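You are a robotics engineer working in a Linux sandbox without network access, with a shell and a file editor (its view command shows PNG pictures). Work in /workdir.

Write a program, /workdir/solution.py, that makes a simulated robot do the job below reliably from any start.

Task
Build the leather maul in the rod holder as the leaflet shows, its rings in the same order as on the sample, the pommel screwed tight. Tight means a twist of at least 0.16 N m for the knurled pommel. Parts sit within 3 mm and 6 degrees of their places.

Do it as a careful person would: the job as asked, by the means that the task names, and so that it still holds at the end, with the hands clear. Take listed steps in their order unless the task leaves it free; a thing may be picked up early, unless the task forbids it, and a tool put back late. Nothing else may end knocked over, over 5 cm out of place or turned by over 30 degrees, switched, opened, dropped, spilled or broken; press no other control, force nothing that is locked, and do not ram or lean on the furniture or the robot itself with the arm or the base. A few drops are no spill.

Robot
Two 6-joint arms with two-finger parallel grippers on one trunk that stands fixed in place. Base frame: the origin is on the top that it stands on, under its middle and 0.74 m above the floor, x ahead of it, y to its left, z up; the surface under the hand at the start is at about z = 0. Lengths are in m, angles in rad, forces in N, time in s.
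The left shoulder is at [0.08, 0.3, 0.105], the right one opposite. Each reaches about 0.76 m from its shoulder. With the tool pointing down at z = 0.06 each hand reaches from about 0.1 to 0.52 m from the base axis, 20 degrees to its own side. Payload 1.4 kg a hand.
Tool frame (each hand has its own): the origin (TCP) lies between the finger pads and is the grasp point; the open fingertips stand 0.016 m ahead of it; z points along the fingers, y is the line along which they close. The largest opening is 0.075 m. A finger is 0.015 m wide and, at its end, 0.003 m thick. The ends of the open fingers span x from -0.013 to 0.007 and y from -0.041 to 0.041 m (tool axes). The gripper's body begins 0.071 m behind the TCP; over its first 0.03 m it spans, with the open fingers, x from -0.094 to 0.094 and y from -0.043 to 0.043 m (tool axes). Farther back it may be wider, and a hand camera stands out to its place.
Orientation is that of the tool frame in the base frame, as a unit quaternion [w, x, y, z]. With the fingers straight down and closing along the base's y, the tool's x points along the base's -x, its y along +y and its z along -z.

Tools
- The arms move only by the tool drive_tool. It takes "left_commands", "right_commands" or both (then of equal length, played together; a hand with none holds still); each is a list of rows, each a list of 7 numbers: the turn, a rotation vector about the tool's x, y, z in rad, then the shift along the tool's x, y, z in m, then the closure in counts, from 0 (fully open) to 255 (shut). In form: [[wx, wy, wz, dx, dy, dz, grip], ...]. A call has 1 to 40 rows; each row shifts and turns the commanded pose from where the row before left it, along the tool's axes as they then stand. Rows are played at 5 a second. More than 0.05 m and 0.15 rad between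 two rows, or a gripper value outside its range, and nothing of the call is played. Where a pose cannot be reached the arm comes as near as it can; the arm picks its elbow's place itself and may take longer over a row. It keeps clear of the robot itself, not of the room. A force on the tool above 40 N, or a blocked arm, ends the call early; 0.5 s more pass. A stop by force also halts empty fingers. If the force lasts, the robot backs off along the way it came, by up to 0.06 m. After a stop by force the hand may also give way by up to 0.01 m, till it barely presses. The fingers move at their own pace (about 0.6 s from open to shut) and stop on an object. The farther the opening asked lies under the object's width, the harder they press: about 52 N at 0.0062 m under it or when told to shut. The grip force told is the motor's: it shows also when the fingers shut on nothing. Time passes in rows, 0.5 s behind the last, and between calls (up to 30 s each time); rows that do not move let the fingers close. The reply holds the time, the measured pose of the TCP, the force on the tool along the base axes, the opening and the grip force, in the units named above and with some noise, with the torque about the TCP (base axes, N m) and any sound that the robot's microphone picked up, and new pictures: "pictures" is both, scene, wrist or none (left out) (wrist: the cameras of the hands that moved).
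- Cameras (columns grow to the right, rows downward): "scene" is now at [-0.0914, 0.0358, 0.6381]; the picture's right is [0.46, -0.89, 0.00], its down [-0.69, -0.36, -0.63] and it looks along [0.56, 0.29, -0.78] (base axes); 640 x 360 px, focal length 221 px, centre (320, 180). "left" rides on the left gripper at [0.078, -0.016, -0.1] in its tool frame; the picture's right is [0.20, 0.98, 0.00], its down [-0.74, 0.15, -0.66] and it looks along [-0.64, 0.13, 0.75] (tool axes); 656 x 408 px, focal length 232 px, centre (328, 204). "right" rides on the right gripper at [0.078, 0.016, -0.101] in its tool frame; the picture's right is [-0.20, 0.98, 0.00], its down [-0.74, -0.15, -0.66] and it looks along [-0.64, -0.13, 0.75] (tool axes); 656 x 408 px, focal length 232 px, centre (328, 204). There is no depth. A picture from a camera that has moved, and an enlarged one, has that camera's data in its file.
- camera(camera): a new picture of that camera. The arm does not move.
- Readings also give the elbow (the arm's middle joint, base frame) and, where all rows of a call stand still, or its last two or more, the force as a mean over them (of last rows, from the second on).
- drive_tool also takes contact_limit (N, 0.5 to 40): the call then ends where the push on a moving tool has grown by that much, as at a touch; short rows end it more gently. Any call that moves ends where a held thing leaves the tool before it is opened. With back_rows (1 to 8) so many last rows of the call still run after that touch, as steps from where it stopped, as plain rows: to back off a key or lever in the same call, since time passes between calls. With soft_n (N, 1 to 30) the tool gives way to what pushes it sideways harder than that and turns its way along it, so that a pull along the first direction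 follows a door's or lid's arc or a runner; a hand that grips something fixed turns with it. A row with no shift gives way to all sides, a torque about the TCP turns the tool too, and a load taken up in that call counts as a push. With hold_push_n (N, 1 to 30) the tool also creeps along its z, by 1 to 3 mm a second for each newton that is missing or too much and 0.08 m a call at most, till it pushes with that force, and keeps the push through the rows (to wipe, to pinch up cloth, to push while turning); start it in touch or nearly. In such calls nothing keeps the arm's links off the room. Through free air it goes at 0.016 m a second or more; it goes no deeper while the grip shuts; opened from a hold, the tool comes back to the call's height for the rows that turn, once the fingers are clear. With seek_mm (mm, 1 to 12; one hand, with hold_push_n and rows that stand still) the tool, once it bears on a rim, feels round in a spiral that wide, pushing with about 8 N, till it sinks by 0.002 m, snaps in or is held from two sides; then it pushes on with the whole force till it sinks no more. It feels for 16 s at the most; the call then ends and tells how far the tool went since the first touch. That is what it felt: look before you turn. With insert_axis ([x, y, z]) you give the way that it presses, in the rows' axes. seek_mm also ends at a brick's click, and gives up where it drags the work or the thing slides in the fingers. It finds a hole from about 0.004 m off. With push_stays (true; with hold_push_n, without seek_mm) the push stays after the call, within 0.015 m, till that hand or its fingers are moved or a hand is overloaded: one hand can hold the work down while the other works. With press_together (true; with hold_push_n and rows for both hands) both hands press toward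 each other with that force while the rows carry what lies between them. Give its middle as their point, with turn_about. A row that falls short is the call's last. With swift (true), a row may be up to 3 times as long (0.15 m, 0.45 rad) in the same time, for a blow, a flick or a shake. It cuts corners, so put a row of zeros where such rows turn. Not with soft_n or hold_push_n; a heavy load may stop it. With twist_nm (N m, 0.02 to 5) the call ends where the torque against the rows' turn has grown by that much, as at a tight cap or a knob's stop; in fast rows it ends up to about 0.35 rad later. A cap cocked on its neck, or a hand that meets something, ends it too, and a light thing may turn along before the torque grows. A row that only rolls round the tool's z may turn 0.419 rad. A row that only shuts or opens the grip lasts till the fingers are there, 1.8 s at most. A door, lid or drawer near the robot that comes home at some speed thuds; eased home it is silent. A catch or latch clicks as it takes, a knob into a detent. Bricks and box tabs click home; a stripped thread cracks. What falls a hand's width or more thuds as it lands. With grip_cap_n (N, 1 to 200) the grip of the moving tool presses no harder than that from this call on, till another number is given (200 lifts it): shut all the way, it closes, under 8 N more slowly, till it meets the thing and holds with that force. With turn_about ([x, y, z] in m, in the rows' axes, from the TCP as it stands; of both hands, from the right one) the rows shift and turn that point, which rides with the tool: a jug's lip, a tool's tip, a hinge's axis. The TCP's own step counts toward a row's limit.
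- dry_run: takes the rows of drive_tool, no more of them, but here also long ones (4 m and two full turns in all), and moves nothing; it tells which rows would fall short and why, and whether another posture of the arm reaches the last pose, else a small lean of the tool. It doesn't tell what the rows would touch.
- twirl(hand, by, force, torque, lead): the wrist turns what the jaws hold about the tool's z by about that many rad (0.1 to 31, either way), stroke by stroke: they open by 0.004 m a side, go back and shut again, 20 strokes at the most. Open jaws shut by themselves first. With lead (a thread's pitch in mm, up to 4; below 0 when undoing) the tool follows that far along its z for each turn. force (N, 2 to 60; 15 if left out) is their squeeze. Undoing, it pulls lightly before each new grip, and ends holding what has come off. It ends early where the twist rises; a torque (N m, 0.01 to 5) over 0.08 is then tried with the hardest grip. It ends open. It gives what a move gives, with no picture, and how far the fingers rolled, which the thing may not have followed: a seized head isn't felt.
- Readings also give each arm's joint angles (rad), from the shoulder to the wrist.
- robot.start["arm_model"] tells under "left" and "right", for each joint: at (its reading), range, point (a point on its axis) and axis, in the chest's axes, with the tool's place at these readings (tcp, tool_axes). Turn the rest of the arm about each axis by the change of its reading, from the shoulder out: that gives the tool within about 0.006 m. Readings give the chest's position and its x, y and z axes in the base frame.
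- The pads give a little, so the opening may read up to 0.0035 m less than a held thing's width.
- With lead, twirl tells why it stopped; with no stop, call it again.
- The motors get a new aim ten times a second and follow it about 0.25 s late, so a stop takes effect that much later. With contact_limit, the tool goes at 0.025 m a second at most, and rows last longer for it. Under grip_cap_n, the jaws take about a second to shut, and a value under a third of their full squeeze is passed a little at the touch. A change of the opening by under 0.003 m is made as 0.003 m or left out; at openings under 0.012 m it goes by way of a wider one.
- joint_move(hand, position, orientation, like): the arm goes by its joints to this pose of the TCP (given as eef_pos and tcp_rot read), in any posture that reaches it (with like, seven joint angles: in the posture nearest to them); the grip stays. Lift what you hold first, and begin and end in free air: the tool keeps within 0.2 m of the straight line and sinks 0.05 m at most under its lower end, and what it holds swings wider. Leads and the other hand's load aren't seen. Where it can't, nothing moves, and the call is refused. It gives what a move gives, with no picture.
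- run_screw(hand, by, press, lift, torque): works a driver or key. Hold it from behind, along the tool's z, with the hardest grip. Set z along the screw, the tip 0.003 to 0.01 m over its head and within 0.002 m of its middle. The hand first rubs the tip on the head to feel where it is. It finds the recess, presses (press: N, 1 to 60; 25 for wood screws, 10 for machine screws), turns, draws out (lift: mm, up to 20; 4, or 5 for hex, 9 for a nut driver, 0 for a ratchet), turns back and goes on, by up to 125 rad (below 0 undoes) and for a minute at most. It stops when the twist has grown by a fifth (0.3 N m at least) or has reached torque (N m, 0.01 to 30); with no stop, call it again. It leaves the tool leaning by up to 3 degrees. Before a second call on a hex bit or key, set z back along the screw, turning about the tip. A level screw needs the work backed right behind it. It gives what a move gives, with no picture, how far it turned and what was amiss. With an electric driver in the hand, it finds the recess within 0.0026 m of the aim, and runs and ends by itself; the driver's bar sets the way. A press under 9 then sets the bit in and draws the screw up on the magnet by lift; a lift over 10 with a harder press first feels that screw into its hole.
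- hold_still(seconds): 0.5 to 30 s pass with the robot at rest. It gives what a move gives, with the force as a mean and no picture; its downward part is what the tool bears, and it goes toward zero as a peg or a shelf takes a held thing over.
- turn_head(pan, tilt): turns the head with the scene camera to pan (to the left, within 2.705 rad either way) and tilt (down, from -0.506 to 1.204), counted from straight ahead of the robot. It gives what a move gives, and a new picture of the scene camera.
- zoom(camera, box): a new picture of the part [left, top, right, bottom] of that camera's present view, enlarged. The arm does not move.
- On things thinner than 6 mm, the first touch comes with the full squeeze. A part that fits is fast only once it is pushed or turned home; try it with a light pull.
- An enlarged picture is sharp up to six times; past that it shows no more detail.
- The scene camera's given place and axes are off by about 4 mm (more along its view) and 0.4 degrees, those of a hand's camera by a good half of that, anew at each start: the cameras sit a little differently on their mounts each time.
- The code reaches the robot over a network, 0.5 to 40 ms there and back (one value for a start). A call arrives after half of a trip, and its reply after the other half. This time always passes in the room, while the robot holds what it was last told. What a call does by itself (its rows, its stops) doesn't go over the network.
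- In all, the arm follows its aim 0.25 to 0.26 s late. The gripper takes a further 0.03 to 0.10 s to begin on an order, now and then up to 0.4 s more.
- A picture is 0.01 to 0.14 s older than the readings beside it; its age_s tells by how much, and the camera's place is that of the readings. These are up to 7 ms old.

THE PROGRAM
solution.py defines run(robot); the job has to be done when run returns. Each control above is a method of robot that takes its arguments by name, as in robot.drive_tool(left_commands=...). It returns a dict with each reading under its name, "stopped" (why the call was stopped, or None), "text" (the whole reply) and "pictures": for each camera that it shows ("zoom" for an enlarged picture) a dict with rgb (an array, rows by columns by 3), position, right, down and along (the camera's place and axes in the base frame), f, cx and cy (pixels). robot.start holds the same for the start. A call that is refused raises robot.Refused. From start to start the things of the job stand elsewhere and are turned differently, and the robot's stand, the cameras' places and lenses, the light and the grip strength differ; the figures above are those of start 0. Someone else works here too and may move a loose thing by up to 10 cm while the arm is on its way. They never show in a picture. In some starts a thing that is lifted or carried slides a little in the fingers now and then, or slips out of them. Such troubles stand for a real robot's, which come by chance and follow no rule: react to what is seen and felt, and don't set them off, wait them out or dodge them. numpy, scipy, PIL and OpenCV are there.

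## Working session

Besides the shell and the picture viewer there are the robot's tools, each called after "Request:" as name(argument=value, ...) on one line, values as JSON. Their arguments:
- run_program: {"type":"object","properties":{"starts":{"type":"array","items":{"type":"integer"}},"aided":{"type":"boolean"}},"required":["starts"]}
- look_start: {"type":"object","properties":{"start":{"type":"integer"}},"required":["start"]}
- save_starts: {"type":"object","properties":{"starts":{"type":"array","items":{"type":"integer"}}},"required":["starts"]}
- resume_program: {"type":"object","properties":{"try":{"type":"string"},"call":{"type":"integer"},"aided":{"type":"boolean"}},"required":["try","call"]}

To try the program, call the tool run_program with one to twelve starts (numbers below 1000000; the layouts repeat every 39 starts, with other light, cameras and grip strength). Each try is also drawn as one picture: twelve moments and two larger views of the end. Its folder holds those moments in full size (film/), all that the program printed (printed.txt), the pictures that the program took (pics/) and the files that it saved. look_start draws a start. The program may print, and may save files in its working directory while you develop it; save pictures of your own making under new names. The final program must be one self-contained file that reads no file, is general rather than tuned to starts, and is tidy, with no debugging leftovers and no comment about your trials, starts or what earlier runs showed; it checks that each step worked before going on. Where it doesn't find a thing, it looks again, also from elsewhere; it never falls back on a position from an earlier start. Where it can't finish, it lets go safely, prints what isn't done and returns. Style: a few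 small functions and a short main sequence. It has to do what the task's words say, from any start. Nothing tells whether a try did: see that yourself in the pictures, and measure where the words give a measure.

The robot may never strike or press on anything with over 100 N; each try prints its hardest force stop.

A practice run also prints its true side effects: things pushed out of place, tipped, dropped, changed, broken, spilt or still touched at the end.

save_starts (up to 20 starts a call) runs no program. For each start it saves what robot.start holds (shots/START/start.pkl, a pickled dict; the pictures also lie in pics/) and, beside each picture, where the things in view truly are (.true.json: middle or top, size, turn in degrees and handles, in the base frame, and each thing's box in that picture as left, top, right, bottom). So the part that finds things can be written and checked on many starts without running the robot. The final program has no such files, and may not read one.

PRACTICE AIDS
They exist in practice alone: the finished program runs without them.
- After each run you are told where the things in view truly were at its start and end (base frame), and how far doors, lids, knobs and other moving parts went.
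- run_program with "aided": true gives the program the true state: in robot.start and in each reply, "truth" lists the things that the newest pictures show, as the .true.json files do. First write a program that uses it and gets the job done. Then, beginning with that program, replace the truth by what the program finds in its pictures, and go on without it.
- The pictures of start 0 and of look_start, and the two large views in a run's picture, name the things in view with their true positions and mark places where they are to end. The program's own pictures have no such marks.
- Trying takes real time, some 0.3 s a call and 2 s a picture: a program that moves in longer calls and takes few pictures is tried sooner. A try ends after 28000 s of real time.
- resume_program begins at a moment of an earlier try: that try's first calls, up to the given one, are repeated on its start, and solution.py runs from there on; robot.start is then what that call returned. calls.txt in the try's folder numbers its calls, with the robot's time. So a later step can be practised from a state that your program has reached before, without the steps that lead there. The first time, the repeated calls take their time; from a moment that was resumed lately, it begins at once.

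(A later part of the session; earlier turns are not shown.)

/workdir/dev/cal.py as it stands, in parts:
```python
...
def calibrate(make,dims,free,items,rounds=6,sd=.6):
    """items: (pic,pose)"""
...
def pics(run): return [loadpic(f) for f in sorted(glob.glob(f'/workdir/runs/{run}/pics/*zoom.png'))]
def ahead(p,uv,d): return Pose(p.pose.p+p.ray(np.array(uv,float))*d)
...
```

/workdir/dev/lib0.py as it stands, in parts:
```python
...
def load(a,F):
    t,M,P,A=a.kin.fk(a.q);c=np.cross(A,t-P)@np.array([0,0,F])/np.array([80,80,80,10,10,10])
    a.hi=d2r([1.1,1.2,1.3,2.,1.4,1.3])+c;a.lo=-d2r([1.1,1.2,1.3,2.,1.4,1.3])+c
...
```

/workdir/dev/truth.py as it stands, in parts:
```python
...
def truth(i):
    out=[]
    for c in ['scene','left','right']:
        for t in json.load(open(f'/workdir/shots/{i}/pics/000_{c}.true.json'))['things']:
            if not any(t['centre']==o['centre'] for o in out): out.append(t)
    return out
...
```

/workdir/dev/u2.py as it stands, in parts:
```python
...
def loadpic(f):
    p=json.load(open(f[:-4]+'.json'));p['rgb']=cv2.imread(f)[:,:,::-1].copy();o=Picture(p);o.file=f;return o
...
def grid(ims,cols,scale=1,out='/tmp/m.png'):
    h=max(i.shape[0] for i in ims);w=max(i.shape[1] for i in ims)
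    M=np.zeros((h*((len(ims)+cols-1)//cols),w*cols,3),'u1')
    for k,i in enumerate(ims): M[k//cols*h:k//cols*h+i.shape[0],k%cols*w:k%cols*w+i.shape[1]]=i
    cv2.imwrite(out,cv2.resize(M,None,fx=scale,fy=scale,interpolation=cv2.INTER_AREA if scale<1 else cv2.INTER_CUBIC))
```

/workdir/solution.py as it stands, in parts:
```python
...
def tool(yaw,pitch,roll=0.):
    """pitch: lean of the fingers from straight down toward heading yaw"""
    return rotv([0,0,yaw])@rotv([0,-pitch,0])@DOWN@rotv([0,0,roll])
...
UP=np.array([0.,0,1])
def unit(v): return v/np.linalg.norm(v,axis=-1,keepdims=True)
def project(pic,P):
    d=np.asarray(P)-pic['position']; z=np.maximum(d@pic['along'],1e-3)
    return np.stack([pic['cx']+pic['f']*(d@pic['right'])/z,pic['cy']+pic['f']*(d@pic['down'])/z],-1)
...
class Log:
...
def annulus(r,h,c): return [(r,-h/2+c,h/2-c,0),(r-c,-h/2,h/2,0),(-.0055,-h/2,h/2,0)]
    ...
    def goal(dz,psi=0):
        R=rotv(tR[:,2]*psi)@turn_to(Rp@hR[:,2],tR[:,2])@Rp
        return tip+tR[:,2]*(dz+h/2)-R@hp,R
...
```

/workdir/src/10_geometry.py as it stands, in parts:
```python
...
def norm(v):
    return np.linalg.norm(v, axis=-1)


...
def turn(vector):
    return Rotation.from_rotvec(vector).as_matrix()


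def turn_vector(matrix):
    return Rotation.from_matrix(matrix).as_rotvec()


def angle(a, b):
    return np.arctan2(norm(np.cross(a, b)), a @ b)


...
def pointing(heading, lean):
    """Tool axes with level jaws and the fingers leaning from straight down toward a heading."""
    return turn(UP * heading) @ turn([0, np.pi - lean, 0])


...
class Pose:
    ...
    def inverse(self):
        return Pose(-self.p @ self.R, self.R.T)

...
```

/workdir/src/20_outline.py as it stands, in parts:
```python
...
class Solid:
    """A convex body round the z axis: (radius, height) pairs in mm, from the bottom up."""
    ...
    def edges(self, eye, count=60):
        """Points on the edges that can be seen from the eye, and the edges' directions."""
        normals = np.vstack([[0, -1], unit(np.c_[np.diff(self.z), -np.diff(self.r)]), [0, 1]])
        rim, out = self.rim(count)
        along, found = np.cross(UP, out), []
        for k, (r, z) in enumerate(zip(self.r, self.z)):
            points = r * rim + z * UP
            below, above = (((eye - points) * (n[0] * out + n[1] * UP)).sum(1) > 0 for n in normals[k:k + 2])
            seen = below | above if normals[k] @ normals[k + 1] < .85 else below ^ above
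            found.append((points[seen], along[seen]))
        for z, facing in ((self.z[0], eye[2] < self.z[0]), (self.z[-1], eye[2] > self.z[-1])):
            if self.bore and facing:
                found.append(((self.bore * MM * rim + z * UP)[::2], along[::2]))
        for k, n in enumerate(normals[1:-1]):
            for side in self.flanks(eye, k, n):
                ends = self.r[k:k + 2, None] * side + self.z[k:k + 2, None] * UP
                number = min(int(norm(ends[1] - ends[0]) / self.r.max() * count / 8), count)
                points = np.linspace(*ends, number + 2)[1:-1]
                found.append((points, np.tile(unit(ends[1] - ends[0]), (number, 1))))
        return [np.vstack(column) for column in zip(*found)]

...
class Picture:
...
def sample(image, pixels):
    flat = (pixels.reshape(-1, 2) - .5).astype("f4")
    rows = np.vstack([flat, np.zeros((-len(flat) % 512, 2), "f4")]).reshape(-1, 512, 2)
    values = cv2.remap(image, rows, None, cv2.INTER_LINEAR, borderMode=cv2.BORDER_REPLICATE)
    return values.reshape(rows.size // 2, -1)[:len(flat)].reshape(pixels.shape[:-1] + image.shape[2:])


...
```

View /tmp/m.png

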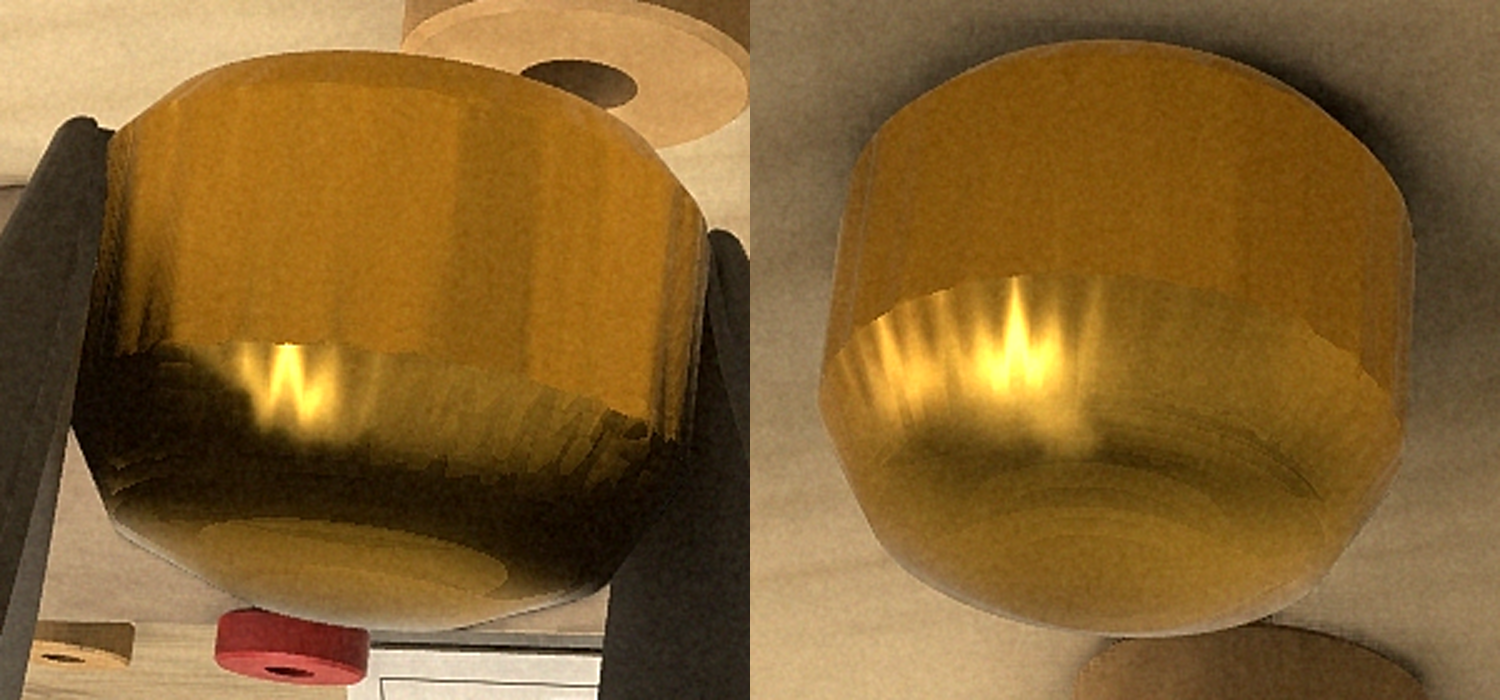

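```bash
cd /workdir/dev; sed -i 's/normals\[k + 1\] < .85/normals[k + 1] < .91/' ../src/20_outline.py; python3 - <<'E'
from cal import *
A=pics('016_start4')[-4:];B=pics('017_start4')[-4:]
pom=lambda d:[Solid([(d[1],0),(d[0],d[2]),(d[0],d[3]),(d[4],23.5),(d[5],24.5),(7,d[6]),(.5,d[7])])]
it=[(A[2],Pose(np.array([.136,.111,-.001]))),(A[3],Pose(np.array([.137,.109,-.001]))),(B[0],Pose(np.array([.1354,.1126,-.001]))),(B[1],ahead(B[1],(330,175),.148)),(B[2],ahead(B[2],(325,160),.143)),(B[3],ahead(B[3],(325,160),.143))]
d,poses,ims=calibrate(pom,[18,16,2.5,18,15,13.8,27.5,28.4],[1,2,3,4,5,6,7],it,8,.3);print([g.p*1e3 for g in poses],[g.axis for g in poses])
wa=lambda d:[Solid([(d[0]-d[2],0),(d[0],d[2]),(d[0],d[1]-d[2]),(d[0]-d[2],d[1])],bore=d[3]),Solid([(d[4],d[1]),(d[4],d[5]-.8),(d[4]-.8,d[5])])]
it=[(A[k],Pose(np.array([.405,.313,.019]))) for k in(0,1)]
d,poses,ims2=calibrate(wa,[15,2.5,.8,5.5,4.5,7],[1,2,3,4,5],it,8,.5);print([g.p*1e3 for g in poses],[g.axis for g in poses])
grid([ims[1],ims[3],ims[5],ims2[1]],2,1)
C=pics('014_start4')[-10:]
for i,c in enumerate(C): print(i,c.file,c.f)
for f in glob.glob('../runs/*/log.pkl'):
    T=[t for n,k,r in pickle.load(open(f,'rb')) for t in r.get('truth',[]) if 'wash' in t['name']]
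    if T: print(T[0]);break
E
```

```text
dims [18.   15.16  3.26 17.49 14.63 13.48 27.05 28.26] q [0.7  0.68 0.66 0.68 0.64 0.59]
[array([135.81, 104.27,  -0.95]), array([134.99, 109.79,  -2.49]), array([134.53, 112.75,  -2.41]), array([136.25, 111.86,  -2.37]), array([136.27, 111.41,  -1.16]), array([136.94, 112.5 ,  48.1 ])] [array([0.02, 0.03, 1.  ]), array([0.03, 0.  , 1.  ]), array([ 0.03, -0.01,  1.  ]), array([ 0.03, -0.  ,  1.  ]), array([ 0.02, -0.01,  1.  ]), array([ 0.01, -0.02,  1.  ])]
dims [15.    3.14  1.02  5.52  4.78  7.57] q [0.38 0.41]
[array([416.9 , 313.95,  12.3 ]), array([401.17, 312.77,  14.2 ])] [array([0.16, 0.07, 0.99]), array([0.02, 0.02, 1.  ])]
0 /workdir/runs/014_start4/pics/076_zoom.png 579.6
1 /workdir/runs/014_start4/pics/084_zoom.png 811.5
2 /workdir/runs/014_start4/pics/088_zoom.png 579.6
3 /workdir/runs/014_start4/pics/090_zoom.png 811.2
4 /workdir/runs/014_start4/pics/095_zoom.png 811.2
5 /workdir/runs/014_start4/pics/099_zoom.png 811.5
6 /workdir/runs/014_start4/pics/101_zoom.png 811.2
7 /workdir/runs/014_start4/pics/104_zoom.png 811.2
8 /workdir/runs/014_start4/pics/106_zoom.png 347.7
9 /workdir/runs/014_start4/pics/108_zoom.png 347.7
```

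View /tmp/m.png

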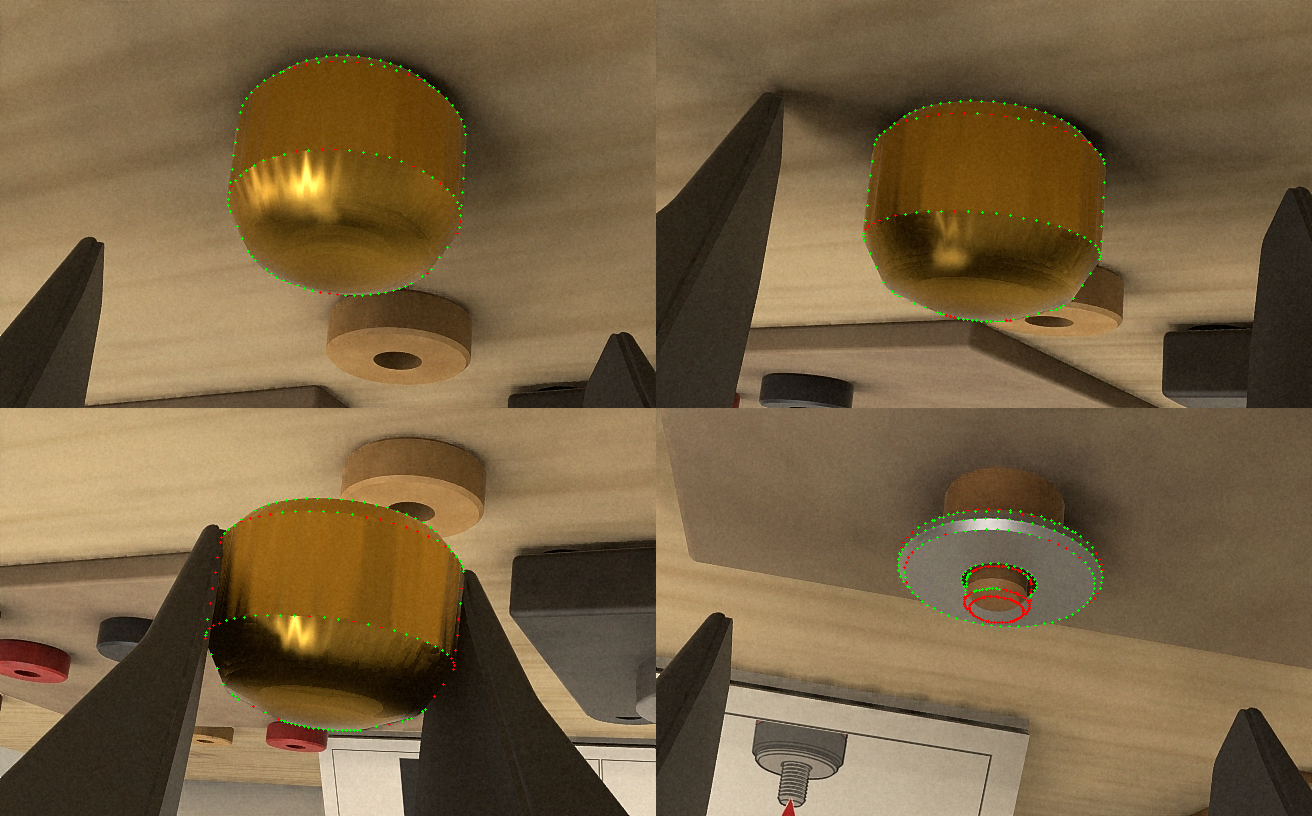

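```bash
cd /workdir/dev; python3 - <<'E'
from cal import *
A=pics('016_start4')[-4:];B=pics('017_start4')[-4:];C=pics('014_start4')[-10:];D=pics('013_start4')
an=lambda d:[Solid([(d[0]-d[2],0),(d[0],d[3]),(d[0],d[1]-d[3]),(d[0]-d[2],d[1])],bore=d[4])]
it=[(C[0],Pose(np.array([.333,.348,.009])))]+[(C[k],ahead(C[k],uv,.128)) for k,uv in((1,(350,130)),(3,(322,255)),(4,(322,255)),(5,(322,250)),(6,(322,250)))]
d,poses,ims=calibrate(an,[28,16,1,1,5.5],[1,2,3,4],it,8,.5);print([g.p*1e3 for g in poses])
it=[(A[3],Pose(np.array([.204,.0913,-.001]))),(B[0],Pose(np.array([.204,.094,-.001]))),(B[3],Pose(np.array([.204,.094,-.001])))]
d,poses2,ims2=calibrate(an,[16.5,10.5,1,1,5.5],[1,2,3,4],it,8,.5);print([g.p*1e3 for g in poses2])
tp=lambda d:[Solid([(5,-120),(5,-d[0])]),Solid([(d[1],-d[0]),(d[1],-d[2]),(d[3],0)])]
it=[(D[k],Pose(np.array([.309,.162,.248]))) for k in(1,2)]+[(C[k],Pose(np.array([.308,.162,.248]))) for k in(2,3)]
d,poses3,ims3=calibrate(tp,[18.5,4.9,2,3.9],[0,1,2,3],it,8,.5);print([g.p*1e3 for g in poses3])
grid([ims[2],ims2[0],ims3[1],ims3[3]],2,1)
E
```

```text
dims [28.   16.07  1.05  0.99  5.5 ] q [0.77 0.65 0.74 0.74 0.74 0.75]
[array([333.21, 348.18,   9.14]), array([332.36, 349.58,  64.77]), array([307.98, 164.98, 266.33]), array([309.32, 160.8 , 251.13]), array([310.07, 161.68, 250.56]), array([308.93, 161.57, 244.16])]
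dims [16.5  10.59  0.98  1.07  5.47] q [0.7  0.72 0.6 ]
[array([203.86,  91.26,  -1.08]), array([203.48,  94.02,  -1.33]), array([204.51,  97.47,  -1.1 ])]
dims [18.42  4.98  1.84  3.98] q [0.81 0.78 0.82 0.72]
[array([312.17, 161.73, 246.42]), array([311.17, 162.05, 247.07]), array([308.25, 162.84, 246.98]), array([310.78, 160.15, 246.95])]
```

View /tmp/m.png

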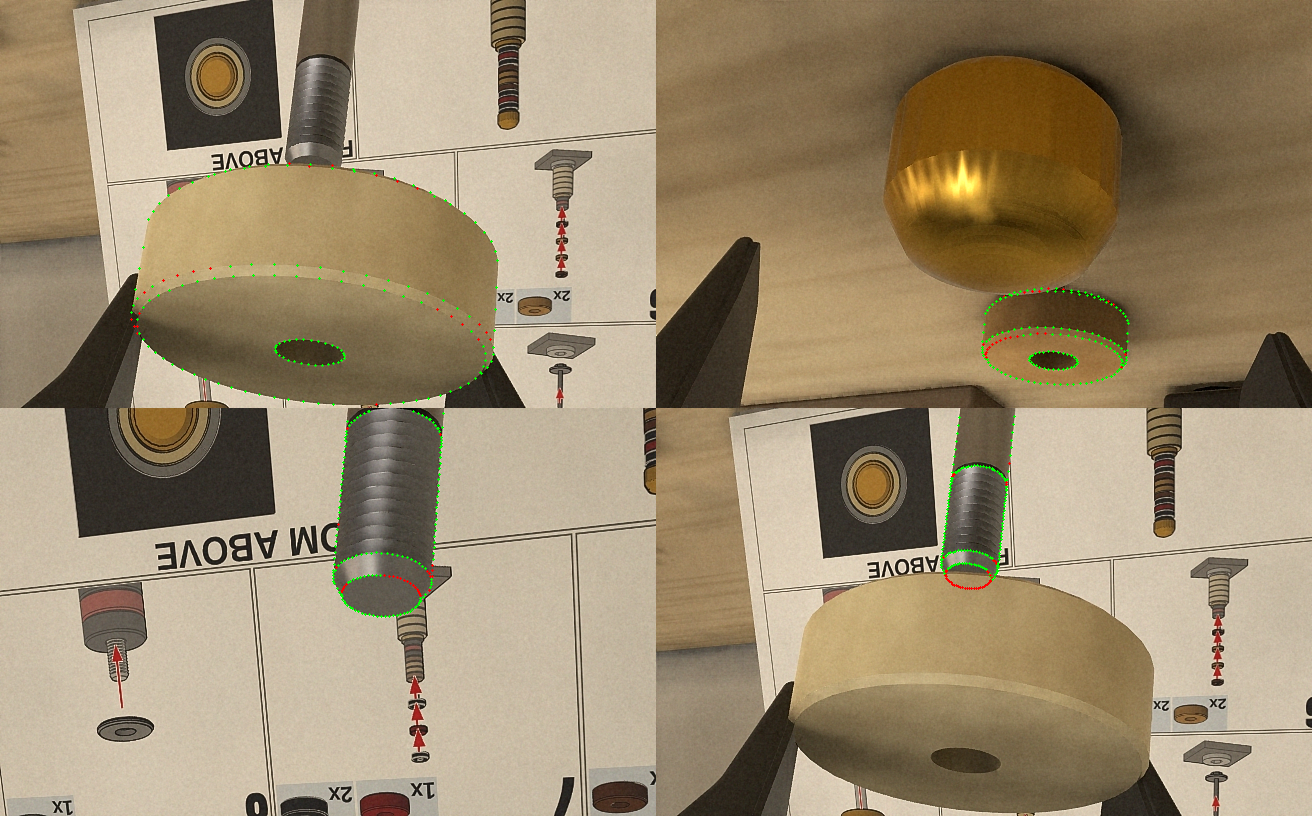

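```bash
cd /workdir
cat > src/30_arm.py <<'E'

# ---------------------------------------------------------------- the arms

JOINTS = [0, 1, 3, 4, 5, 6]
SQUARE = np.array([0, 0, 90, 90, 90, 0]) * DEG
PARKED = np.array([0, -55, 65, 55, 90, 0]) * DEG
FRICTION = np.array([1.1, 1.2, 1.3, 2., 1.4, 1.3]) * DEG
STIFFNESS = np.array([80., 80., 80., 10., 10., 10.])
WIDEST = 75 * MM


class Arm:
    """Kinematics of one arm, its readings, and the pose that it was last told."""

    def __init__(self, robot, hand):
        self.robot, self.hand = robot, hand
        model, chest = robot.start["arm_model"][hand], robot.start["chest position"]
        self.zero, self.range, self.axes = (np.array(model[key])[JOINTS] for key in ("at", "range", "axis"))
        self.pivots = np.array(model["point"])[JOINTS] + chest
        self.tool = Pose(np.add(model["tcp"], chest), Rotation.from_matrix(np.transpose(model["tool_axes"])).as_matrix())
        self.pivots, self.axes, self.tool, self.zero = *self.joints(SQUARE), self.forward(SQUARE), SQUARE
        self.read(robot.start)
        self.told, self.opening, self.held = self.pose, WIDEST, None
        self.view = Picture(robot.start["pictures"][hand])
        self.mount = self.pose.inverse @ self.view.pose
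        self.bear(0)

    def links(self, q):
        """Turn and shift of each link from the square posture, for one posture or many."""
        R, t, turns, shifts = np.eye(3), np.zeros(3), [], []
        for pivot, axis, change in zip(self.pivots, unit(self.axes), (q - self.zero).T):
            step = turn(change[..., None] * axis)
            R, t = R @ step, t + (R @ (pivot - step @ pivot)[..., None])[..., 0]
            turns.append(R)
            shifts.append(t)
        return np.array(turns), np.array(shifts)

    def joints(self, q):
        R, t = self.links(q)
        return np.einsum("kij,kj->ki", R, self.pivots) + t, np.einsum("kij,kj->ki", R, self.axes)

    def forward(self, q):
        R, t = self.links(q)
        return Pose(t[-1], R[-1]) @ self.tool

    def jacobian(self, point):
        pivots, axes = self.joints(self.q)
        return np.c_[np.cross(axes, point - pivots), axes].T

    def solve(self, pose, spare=2 * DEG):
        """The posture for a pose of the tool, or None."""
        base, shoulder, elbow, bend = self.pivots[:4]
        centre = np.r_[self.pivots[5, :2], self.pivots[4, 2]]
        motion = pose @ self.tool.inverse
        wrist = motion @ centre - base
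        heading = np.arctan2(wrist[1], wrist[0])
        pitch, side, roll = Rotation.from_matrix(turn(-UP * heading) @ motion.R).as_euler("YXZ")
        reach = base + wrist @ turn(UP * heading) - turn([0, pitch, 0]) @ (centre - bend) - shoulder
        upper, fore, reach = (v[0] + 1j * v[2] for v in (elbow - shoulder, bend - elbow, reach))
        cosine = (abs(reach) ** 2 - abs(upper) ** 2 - abs(fore) ** 2) / (2 * abs(upper * fore))
        if abs(cosine) > .98 or norm(wrist * FLAT) < .05:
            return None
        fold = np.angle(fore / upper) + np.arccos(cosine)
        swing = np.angle((upper + fore * np.exp(-1j * fold)) / reach)
        signs = np.sign(self.axes[range(6), [2, 1, 1, 1, 0, 2]])
        q = SQUARE + signs * [heading, swing, fold, pitch - swing - fold, side, roll]
        return q if (q > self.range[:, 0] + spare).all() and (q < self.range[:, 1] - spare).all() else None

    def bearing(self, point):
        return np.arctan2(*(point - self.pivots[0])[1::-1])

    def read(self, reply):
        w, x, y, z = reply[self.hand + "_tcp_rot"]
        self.pose = Pose(np.array(reply[self.hand + "_eef_pos"]), Rotation.from_quat([x, y, z, w]).as_matrix())
        self.q = np.array(reply[self.hand + "_joint angles"])[JOINTS]
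        self.width, self.reply = reply[self.hand + "_gripper_width"], reply

    def bear(self, weight):
        """Sets how far a command has to lead each joint, either way, before it moves under this load."""
        sag = self.jacobian(self.pose.p)[2] * weight / STIFFNESS
        self.lead = np.array([sag - FRICTION, sag + FRICTION])

    def drive(self, poses, **options):
        """Plays one row to each pose; tells why it was stopped, if it was."""
        rows = []
        for pose in poses:
            step, self.told = self.told.inverse @ pose, pose
            rows.append([*map(float, np.r_[turn_vector(step.R), step.p]), round(255 * (1 - self.opening / WIDEST))])
        for first in range(0, len(rows), 40):
            self.read(self.robot.drive_tool(**{self.hand + "_commands": rows[first:first + 40]}, **options))
            if self.reply["stopped"]:
                return self.reply["stopped"]
        return None

    def line(self, goal, step=.04):
        """Poses on the straight way to a goal."""
        start, spin = self.told, turn_vector(goal.R @ self.told.R.T)
        count = int(max(norm(goal.p - start.p) / step, norm(spin) / .13)) + 1
        return [Pose(start.p + s * (goal.p - start.p), turn(s * spin) @ start.R) for s in np.arange(1, count + 1) / count]

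    def look(self, point, zoom):
        """An enlarged picture of a point from the hand's camera."""
        self.view.pose = self.pose @ self.mount
        return enlarge(self.robot, self.hand, self.view, self.view.project(point), zoom)


def enlarge(robot, camera, view, pixel, zoom):
    half = view.size / zoom / 2
    middle = np.clip(pixel, half, view.size - half)
    return Picture(robot.zoom(camera=camera, box=np.r_[middle - half, middle + half].tolist())["pictures"]["zoom"])

E
cat > dev/s1.py <<'E'
import pickle
def run(robot):
    arms=[Arm(robot,h) for h in('left','right')]
    T=list(robot.start['truth'])
    for a in arms:
        P=[]
        for z,t in((.15,5),(.215,21),(.30,42)):
            s=a.told;P+=a.line(Pose(np.r_[a.pose.p[:2],z],pointing(0,t*DEG)));a.told=P[-1]
        q0=a.solve(a.told);a.told=a.pose
        P+=[a.forward(q0+(PARKED-q0)*s) for s in np.arange(1,13)/12]
        print(a.drive(P),a.q/DEG,a.pose.p)
    r=robot.turn_head(pan=0.,tilt=1.0);view=Picture(r['pictures']['scene']);T+=r['truth']
    print(view.f,view.pose.p)
    for x in(.15,.46):
        for y in(.52,.175,-.175,-.52):
            P=np.array([x,y,0]);k=(view.pose.inverse@P)[2]*1050/view.f
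            half=view.size/k/2;m=np.clip(view.project(P),half,view.size-half)
            T+=robot.zoom(camera='scene',box=np.r_[m-half,m+half].tolist())['truth']
    T+=robot.camera(camera='left')['truth']
    pickle.dump((T,[a.q for a in arms]),open('truth.pkl','wb'))
E
cd dev; python3 - <<'E'
from u2 import *
class Rb: start=pickle.load(open('../shots/4/start.pkl','rb'))
rng=np.random.default_rng(0)
for h in('left','right'):
    a=Arm(Rb,h);print(a.pivots*1e3,a.axes,a.tool.p*1e3,a.tool.R,a.mount.p*1e3)
    print(a.forward(a.q).p*1e3,a.pose.p*1e3)
    for i in range(3):
        q=SQUARE+rng.uniform(-.6,.6,6)-[0,0,0,.7,0,0];print(np.degrees(a.solve(a.forward(q))-q))
    P=a.forward(PARKED);print(P.p,P.axis,a.joints(PARKED)[0])
    print(a.links(np.tile(PARKED,(5,1)))[0].shape,pointing(0,.5))
E
cd ..; cat src/[0-8]*.py dev/s1.py > solution.py
```

```text
[[ 59.9  299.8   64.1 ]
 [ 79.9  299.73 105.  ]
 [ 79.9  299.82 369.07]
 [324.83 299.82 429.02]
 [364.34 299.87 354.99]
 [324.88 299.85 319.71]] [[ 0.  0. -1.]
 [-0.  1. -0.]
 [-0.  1.  0.]
 [-0.  1. -0.]
 [ 1.  0.  0.]
 [-0. -0.  1.]] [280.89 299.84 188.68] [[-1.  0.  0.]
 [ 0.  1.  0.]
 [-0.  0. -1.]] [  78.6   -16.25 -100.75]
[398.29 292.41 114.79] [398.6 292.8 115.1]
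[-0.02  0.   -0.    0.   -0.02  0.01]
[-0.01 -0.    0.   -0.    0.   -0.01]
[-0.01  0.    0.   -0.   -0.01 -0.  ]
[0.08 0.3  0.57] [0.91 0.   0.42] [[ 0.06  0.3   0.06]
 [ 0.08  0.3   0.1 ]
 [-0.14  0.3   0.26]
 [-0.15  0.3   0.51]
 [-0.1   0.3   0.58]
 [-0.05  0.3   0.55]]
(6, 5, 3, 3) [[-0.88  0.    0.48]
 [ 0.    1.    0.  ]
 [-0.48  0.   -0.88]]
[[  59.9  -300.2    64.1 ]
 [  79.9  -300.14  105.  ]
 [  79.89 -300.2   369.01]
 [ 324.92 -300.19  429.03]
 [ 364.37 -300.25  354.98]
 [ 324.87 -300.2   319.72]] [[ 0.  0.  1.]
 [ 0.  1.  0.]
 [ 0.  1. -0.]
 [ 0.  1. -0.]
 [-1.  0.  0.]
 [-0. -0. -1.]] [ 280.83 -300.23  188.76] [[-1.  0. -0.]
 [ 0.  1. -0.]
 [ 0. -0. -1.]] [  78.14   16.09 -100.33]
[ 306.68 -294.48  123.45] [ 306.5 -294.2  123.5]
[ 0.    0.   -0.   -0.    0.01 -0.01]
[ 0. -0.  0. -0. -0. -0.]
[ 0.  0. -0.  0.  0. -0.]
[ 0.08 -0.3   0.57] [ 0.91 -0.    0.42] [[ 0.06 -0.3   0.06]
 [ 0.08 -0.3   0.1 ]
 [-0.14 -0.3   0.26]
 [-0.15 -0.3   0.51]
 [-0.1  -0.3   0.58]
 [-0.05 -0.3   0.55]]
(6, 5, 3, 3) [[-0.88  0.    0.48]
 [ 0.    1.    0.  ]
 [-0.48  0.   -0.88]]
```

```bash
cd /workdir; sed -i 's/PARKED = np.array(\[0, -55, 65, 55, 90, 0\])/PARKED = np.array([0, -50, 115, 3, 90, 0])/' src/30_arm.py; sed -i 's/np.arange(1,13)\/12/np.arange(1,15)\/14/' dev/s1.py; cat src/[0-8]*.py dev/s1.py > solution.py
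```

```text
(no output)
```

Request:
run_program(starts=[28,3], aided=true)

```text
start 28: the program ran to its end; ended at 11 s after 12 calls; force stops 0; side effects: none; picture: runs/018_start28/film.png
truly, at the start (base frame, m): rod holder middle [0.31, 0.057, 0.016], turned -90.0 degrees; maul rod middle [0.471, 0.332, 0.114], turned 42.0 degrees; rawhide disc middle [0.314, 0.42, 0.017], turned 127.0 degrees; rawhide disc middle [0.2, 0.297, 0.013], turned 114.0 degrees; rawhide disc middle [0.254, 0.202, 0.017], turned -90.0 degrees; rawhide disc middle [0.477, 0.474, 0.008], turned -36.0 degrees; rawhide disc middle [0.329, 0.247, 0.017], turned -90.0 degrees; leather ring middle [0.143, 0.046, 0.005], turned -147.0 degrees; leather ring middle [0.276, -0.156, 0.014], turned -116.0 degrees; leather ring middle [0.353, -0.061, 0.014], turned -61.0 degrees; leather ring middle [0.411, -0.133, 0.014], turned -34.0 degrees; leather ring middle [0.141, -0.21, 0.005], turned 26.0 degrees; leather ring middle [0.286, -0.275, 0.014], turned 54.0 degrees; leather ring middle [0.152, -0.292, 0.005], turned -123.0 degrees; leather ring middle [0.262, -0.085, 0.014], turned -41.0 degrees; leather ring middle [0.174, -0.135, 0.005], turned 112.0 degrees
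truly, at the end (base frame, m): rod holder middle [0.31, 0.057, 0.016], turned -90.0 degrees; maul rod middle [0.471, 0.332, 0.114], turned 42.0 degrees; rawhide disc middle [0.314, 0.42, 0.017], turned 127.0 degrees; rawhide disc middle [0.2, 0.297, 0.013], turned 114.0 degrees; rawhide disc middle [0.254, 0.202, 0.017], turned -90.0 degrees; rawhide disc middle [0.477, 0.474, 0.008], turned -36.0 degrees; rawhide disc middle [0.329, 0.247, 0.017], turned -90.0 degrees; brass collar middle [0.225, 0.41, 0.014], turned -137.0 degrees; leather ring middle [0.143, 0.046, 0.005], turned -147.0 degrees; leather ring middle [0.276, -0.156, 0.014], turned -116.0 degrees; leather ring middle [0.353, -0.061, 0.014], turned -61.0 degrees; leather ring middle [0.411, -0.133, 0.014], turned -34.0 degrees; leather ring middle [0.141, -0.21, 0.005], turned 26.0 degrees; leather ring middle [0.286, -0.275, 0.014], turned 54.0 degrees; leather ring middle [0.152, -0.292, 0.005], turned -123.0 degrees; leather ring middle [0.262, -0.085, 0.014], turned -41.0 degrees
None [  0.5729578  -49.90462396 113.78941811   5.38580327  90.98569787
   0.97402825] [0.312  0.2996 0.4806]
None [  0.17188734 -49.90462396 114.19048857   5.09932438  90.41274007
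   0.68754935] [ 0.3134 -0.2997  0.4784]
264.2 [-8.950e-02 -1.000e-04  6.309e-01]

start 3: the program ran to its end; ended at 11 s after 12 calls; force stops 0; side effects: none; picture: runs/018_start3/film.png
truly, at the start (base frame, m): rod holder middle [0.31, 0.107, 0.016], turned -90.0 degrees; maul rod middle [0.563, 0.344, 0.018], turned 70.0 degrees; rawhide disc middle [0.273, 0.397, 0.017], turned -166.0 degrees; rawhide disc middle [0.432, 0.566, 0.008], turned -136.0 degrees; rawhide disc middle [0.418, -0.005, 0.017], turned -20.0 degrees; rawhide disc middle [0.321, 0.564, 0.008], turned 133.0 degrees; rawhide disc middle [0.329, 0.297, 0.017], turned -90.0 degrees; brass collar middle [0.547, 0.564, 0.005], turned -162.0 degrees; leather ring middle [0.306, -0.169, 0.014], turned -102.0 degrees; leather ring middle [0.249, -0.312, 0.005], turned -57.0 degrees; leather ring middle [0.414, -0.184, 0.014], turned 20.0 degrees; leather ring middle [0.506, -0.223, 0.005], turned -120.0 degrees; leather ring middle [0.122, 0.109, 0.005], turned 93.0 degrees; leather ring middle [0.317, -0.097, 0.014], turned 108.0 degrees; leather ring middle [0.294, 0.006, 0.012], turned 6.0 degrees; leather ring middle [0.256, -0.247, 0.014], turned -43.0 degrees
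truly, at the end (base frame, m): rod holder middle [0.31, 0.107, 0.016], turned -90.0 degrees; maul rod middle [0.563, 0.344, 0.018], turned 70.0 degrees; rawhide disc middle [0.273, 0.397, 0.017], turned -166.0 degrees; rawhide disc middle [0.432, 0.566, 0.008], turned -136.0 degrees; rawhide disc middle [0.418, -0.005, 0.017], turned -20.0 degrees; rawhide disc middle [0.321, 0.564, 0.008], turned 133.0 degrees; rawhide disc middle [0.329, 0.297, 0.017], turned -90.0 degrees; brass collar middle [0.547, 0.564, 0.005], turned -162.0 degrees; leather ring middle [0.306, -0.169, 0.014], turned -102.0 degrees; leather ring middle [0.249, -0.312, 0.005], turned -57.0 degrees; leather ring middle [0.414, -0.184, 0.014], turned 20.0 degrees; leather ring middle [0.506, -0.223, 0.005], turned -120.0 degrees; leather ring middle [0.122, 0.109, 0.005], turned 93.0 degrees; leather ring middle [0.317, -0.097, 0.014], turned 108.0 degrees; leather ring middle [0.294, 0.006, 0.012], turned 6.0 degrees; leather ring middle [0.256, -0.247, 0.014], turned -43.0 degrees
None [ -0.2864789  -49.5035535  113.50293922   5.38580327  89.4960076
   0.91673247] [0.3137 0.2992 0.4809]
None [  0.40107046 -49.61814506 113.67482655   5.38580327  90.52733163
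   0.51566202] [ 0.3135 -0.2995  0.4798]
289.4 [-0.0897 -0.      0.6306]
```

```bash
cd /workdir/dev; cat > mos.py <<'E'
from u2 import *
def load(d):
    return [loadpic(f) for f in sorted(glob.glob(d+'/pics/*zoom.png'))]
def mosaic(P,z=.012,res=.001):
    xs=np.arange(.78,-.06,-res);ys=np.arange(.8,-.7,-res)
    G=np.stack([*np.meshgrid(xs,ys,indexing='ij'),np.full((len(xs),len(ys)),z)],-1)
    out=np.zeros(G.shape,'u1');best=np.zeros(G.shape[:2])
    for p in P:
        uv=p.project(G);m=np.minimum(uv,p.size-uv).min(-1);k=m>best
        out[k]=sample(p.rgb,uv[k]);best[k]=m[k]
    return out
if __name__=='__main__':
    ims=[]
    for d in sys.argv[1:]:
        ims.append(np.clip(mosaic(load(d))[:,:,::-1]*1.2,0,255).astype('u1'))
    grid(ims,1,.8)
E
python3 mos.py ../runs/018_start28 ../runs/018_start3
```

```text
(no output)
```

View /tmp/m.png

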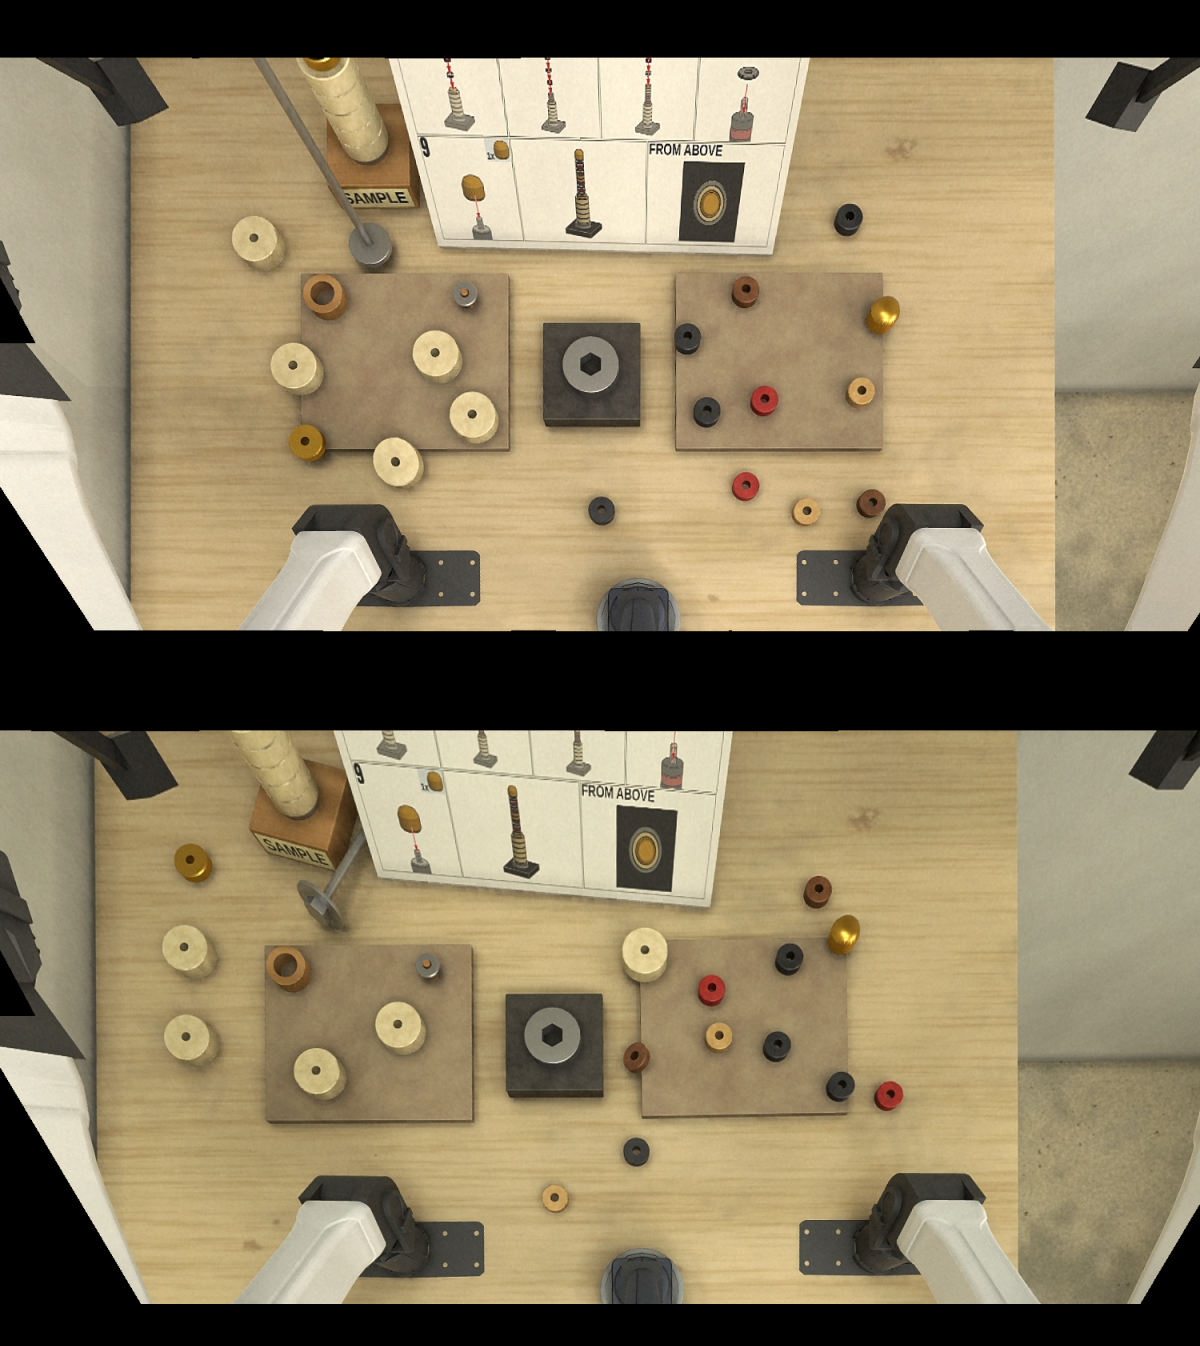

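```bash
cd /workdir
python3 - <<'E'
s=open('dev/s1.py').read()
s=s.replace("print(a.drive(P),a.q/DEG,a.pose.p)","r=a.drive(P)\n        if r: print(r)").replace("    print(view.f,view.pose.p)\n","")
s=s.replace("    T+=robot.camera(camera='left')['truth']\n","    H=np.array([t['centre'] for t in T if t['name']=='rod holder'][0]);enlarge(robot,'scene',view,view.project(H+[.29,.29,.14]),1100/view.f)\n")
open('dev/s1.py','w').write(s)
E
cat src/[0-8]*.py dev/s1.py > solution.py
```

```text
(no output)
```

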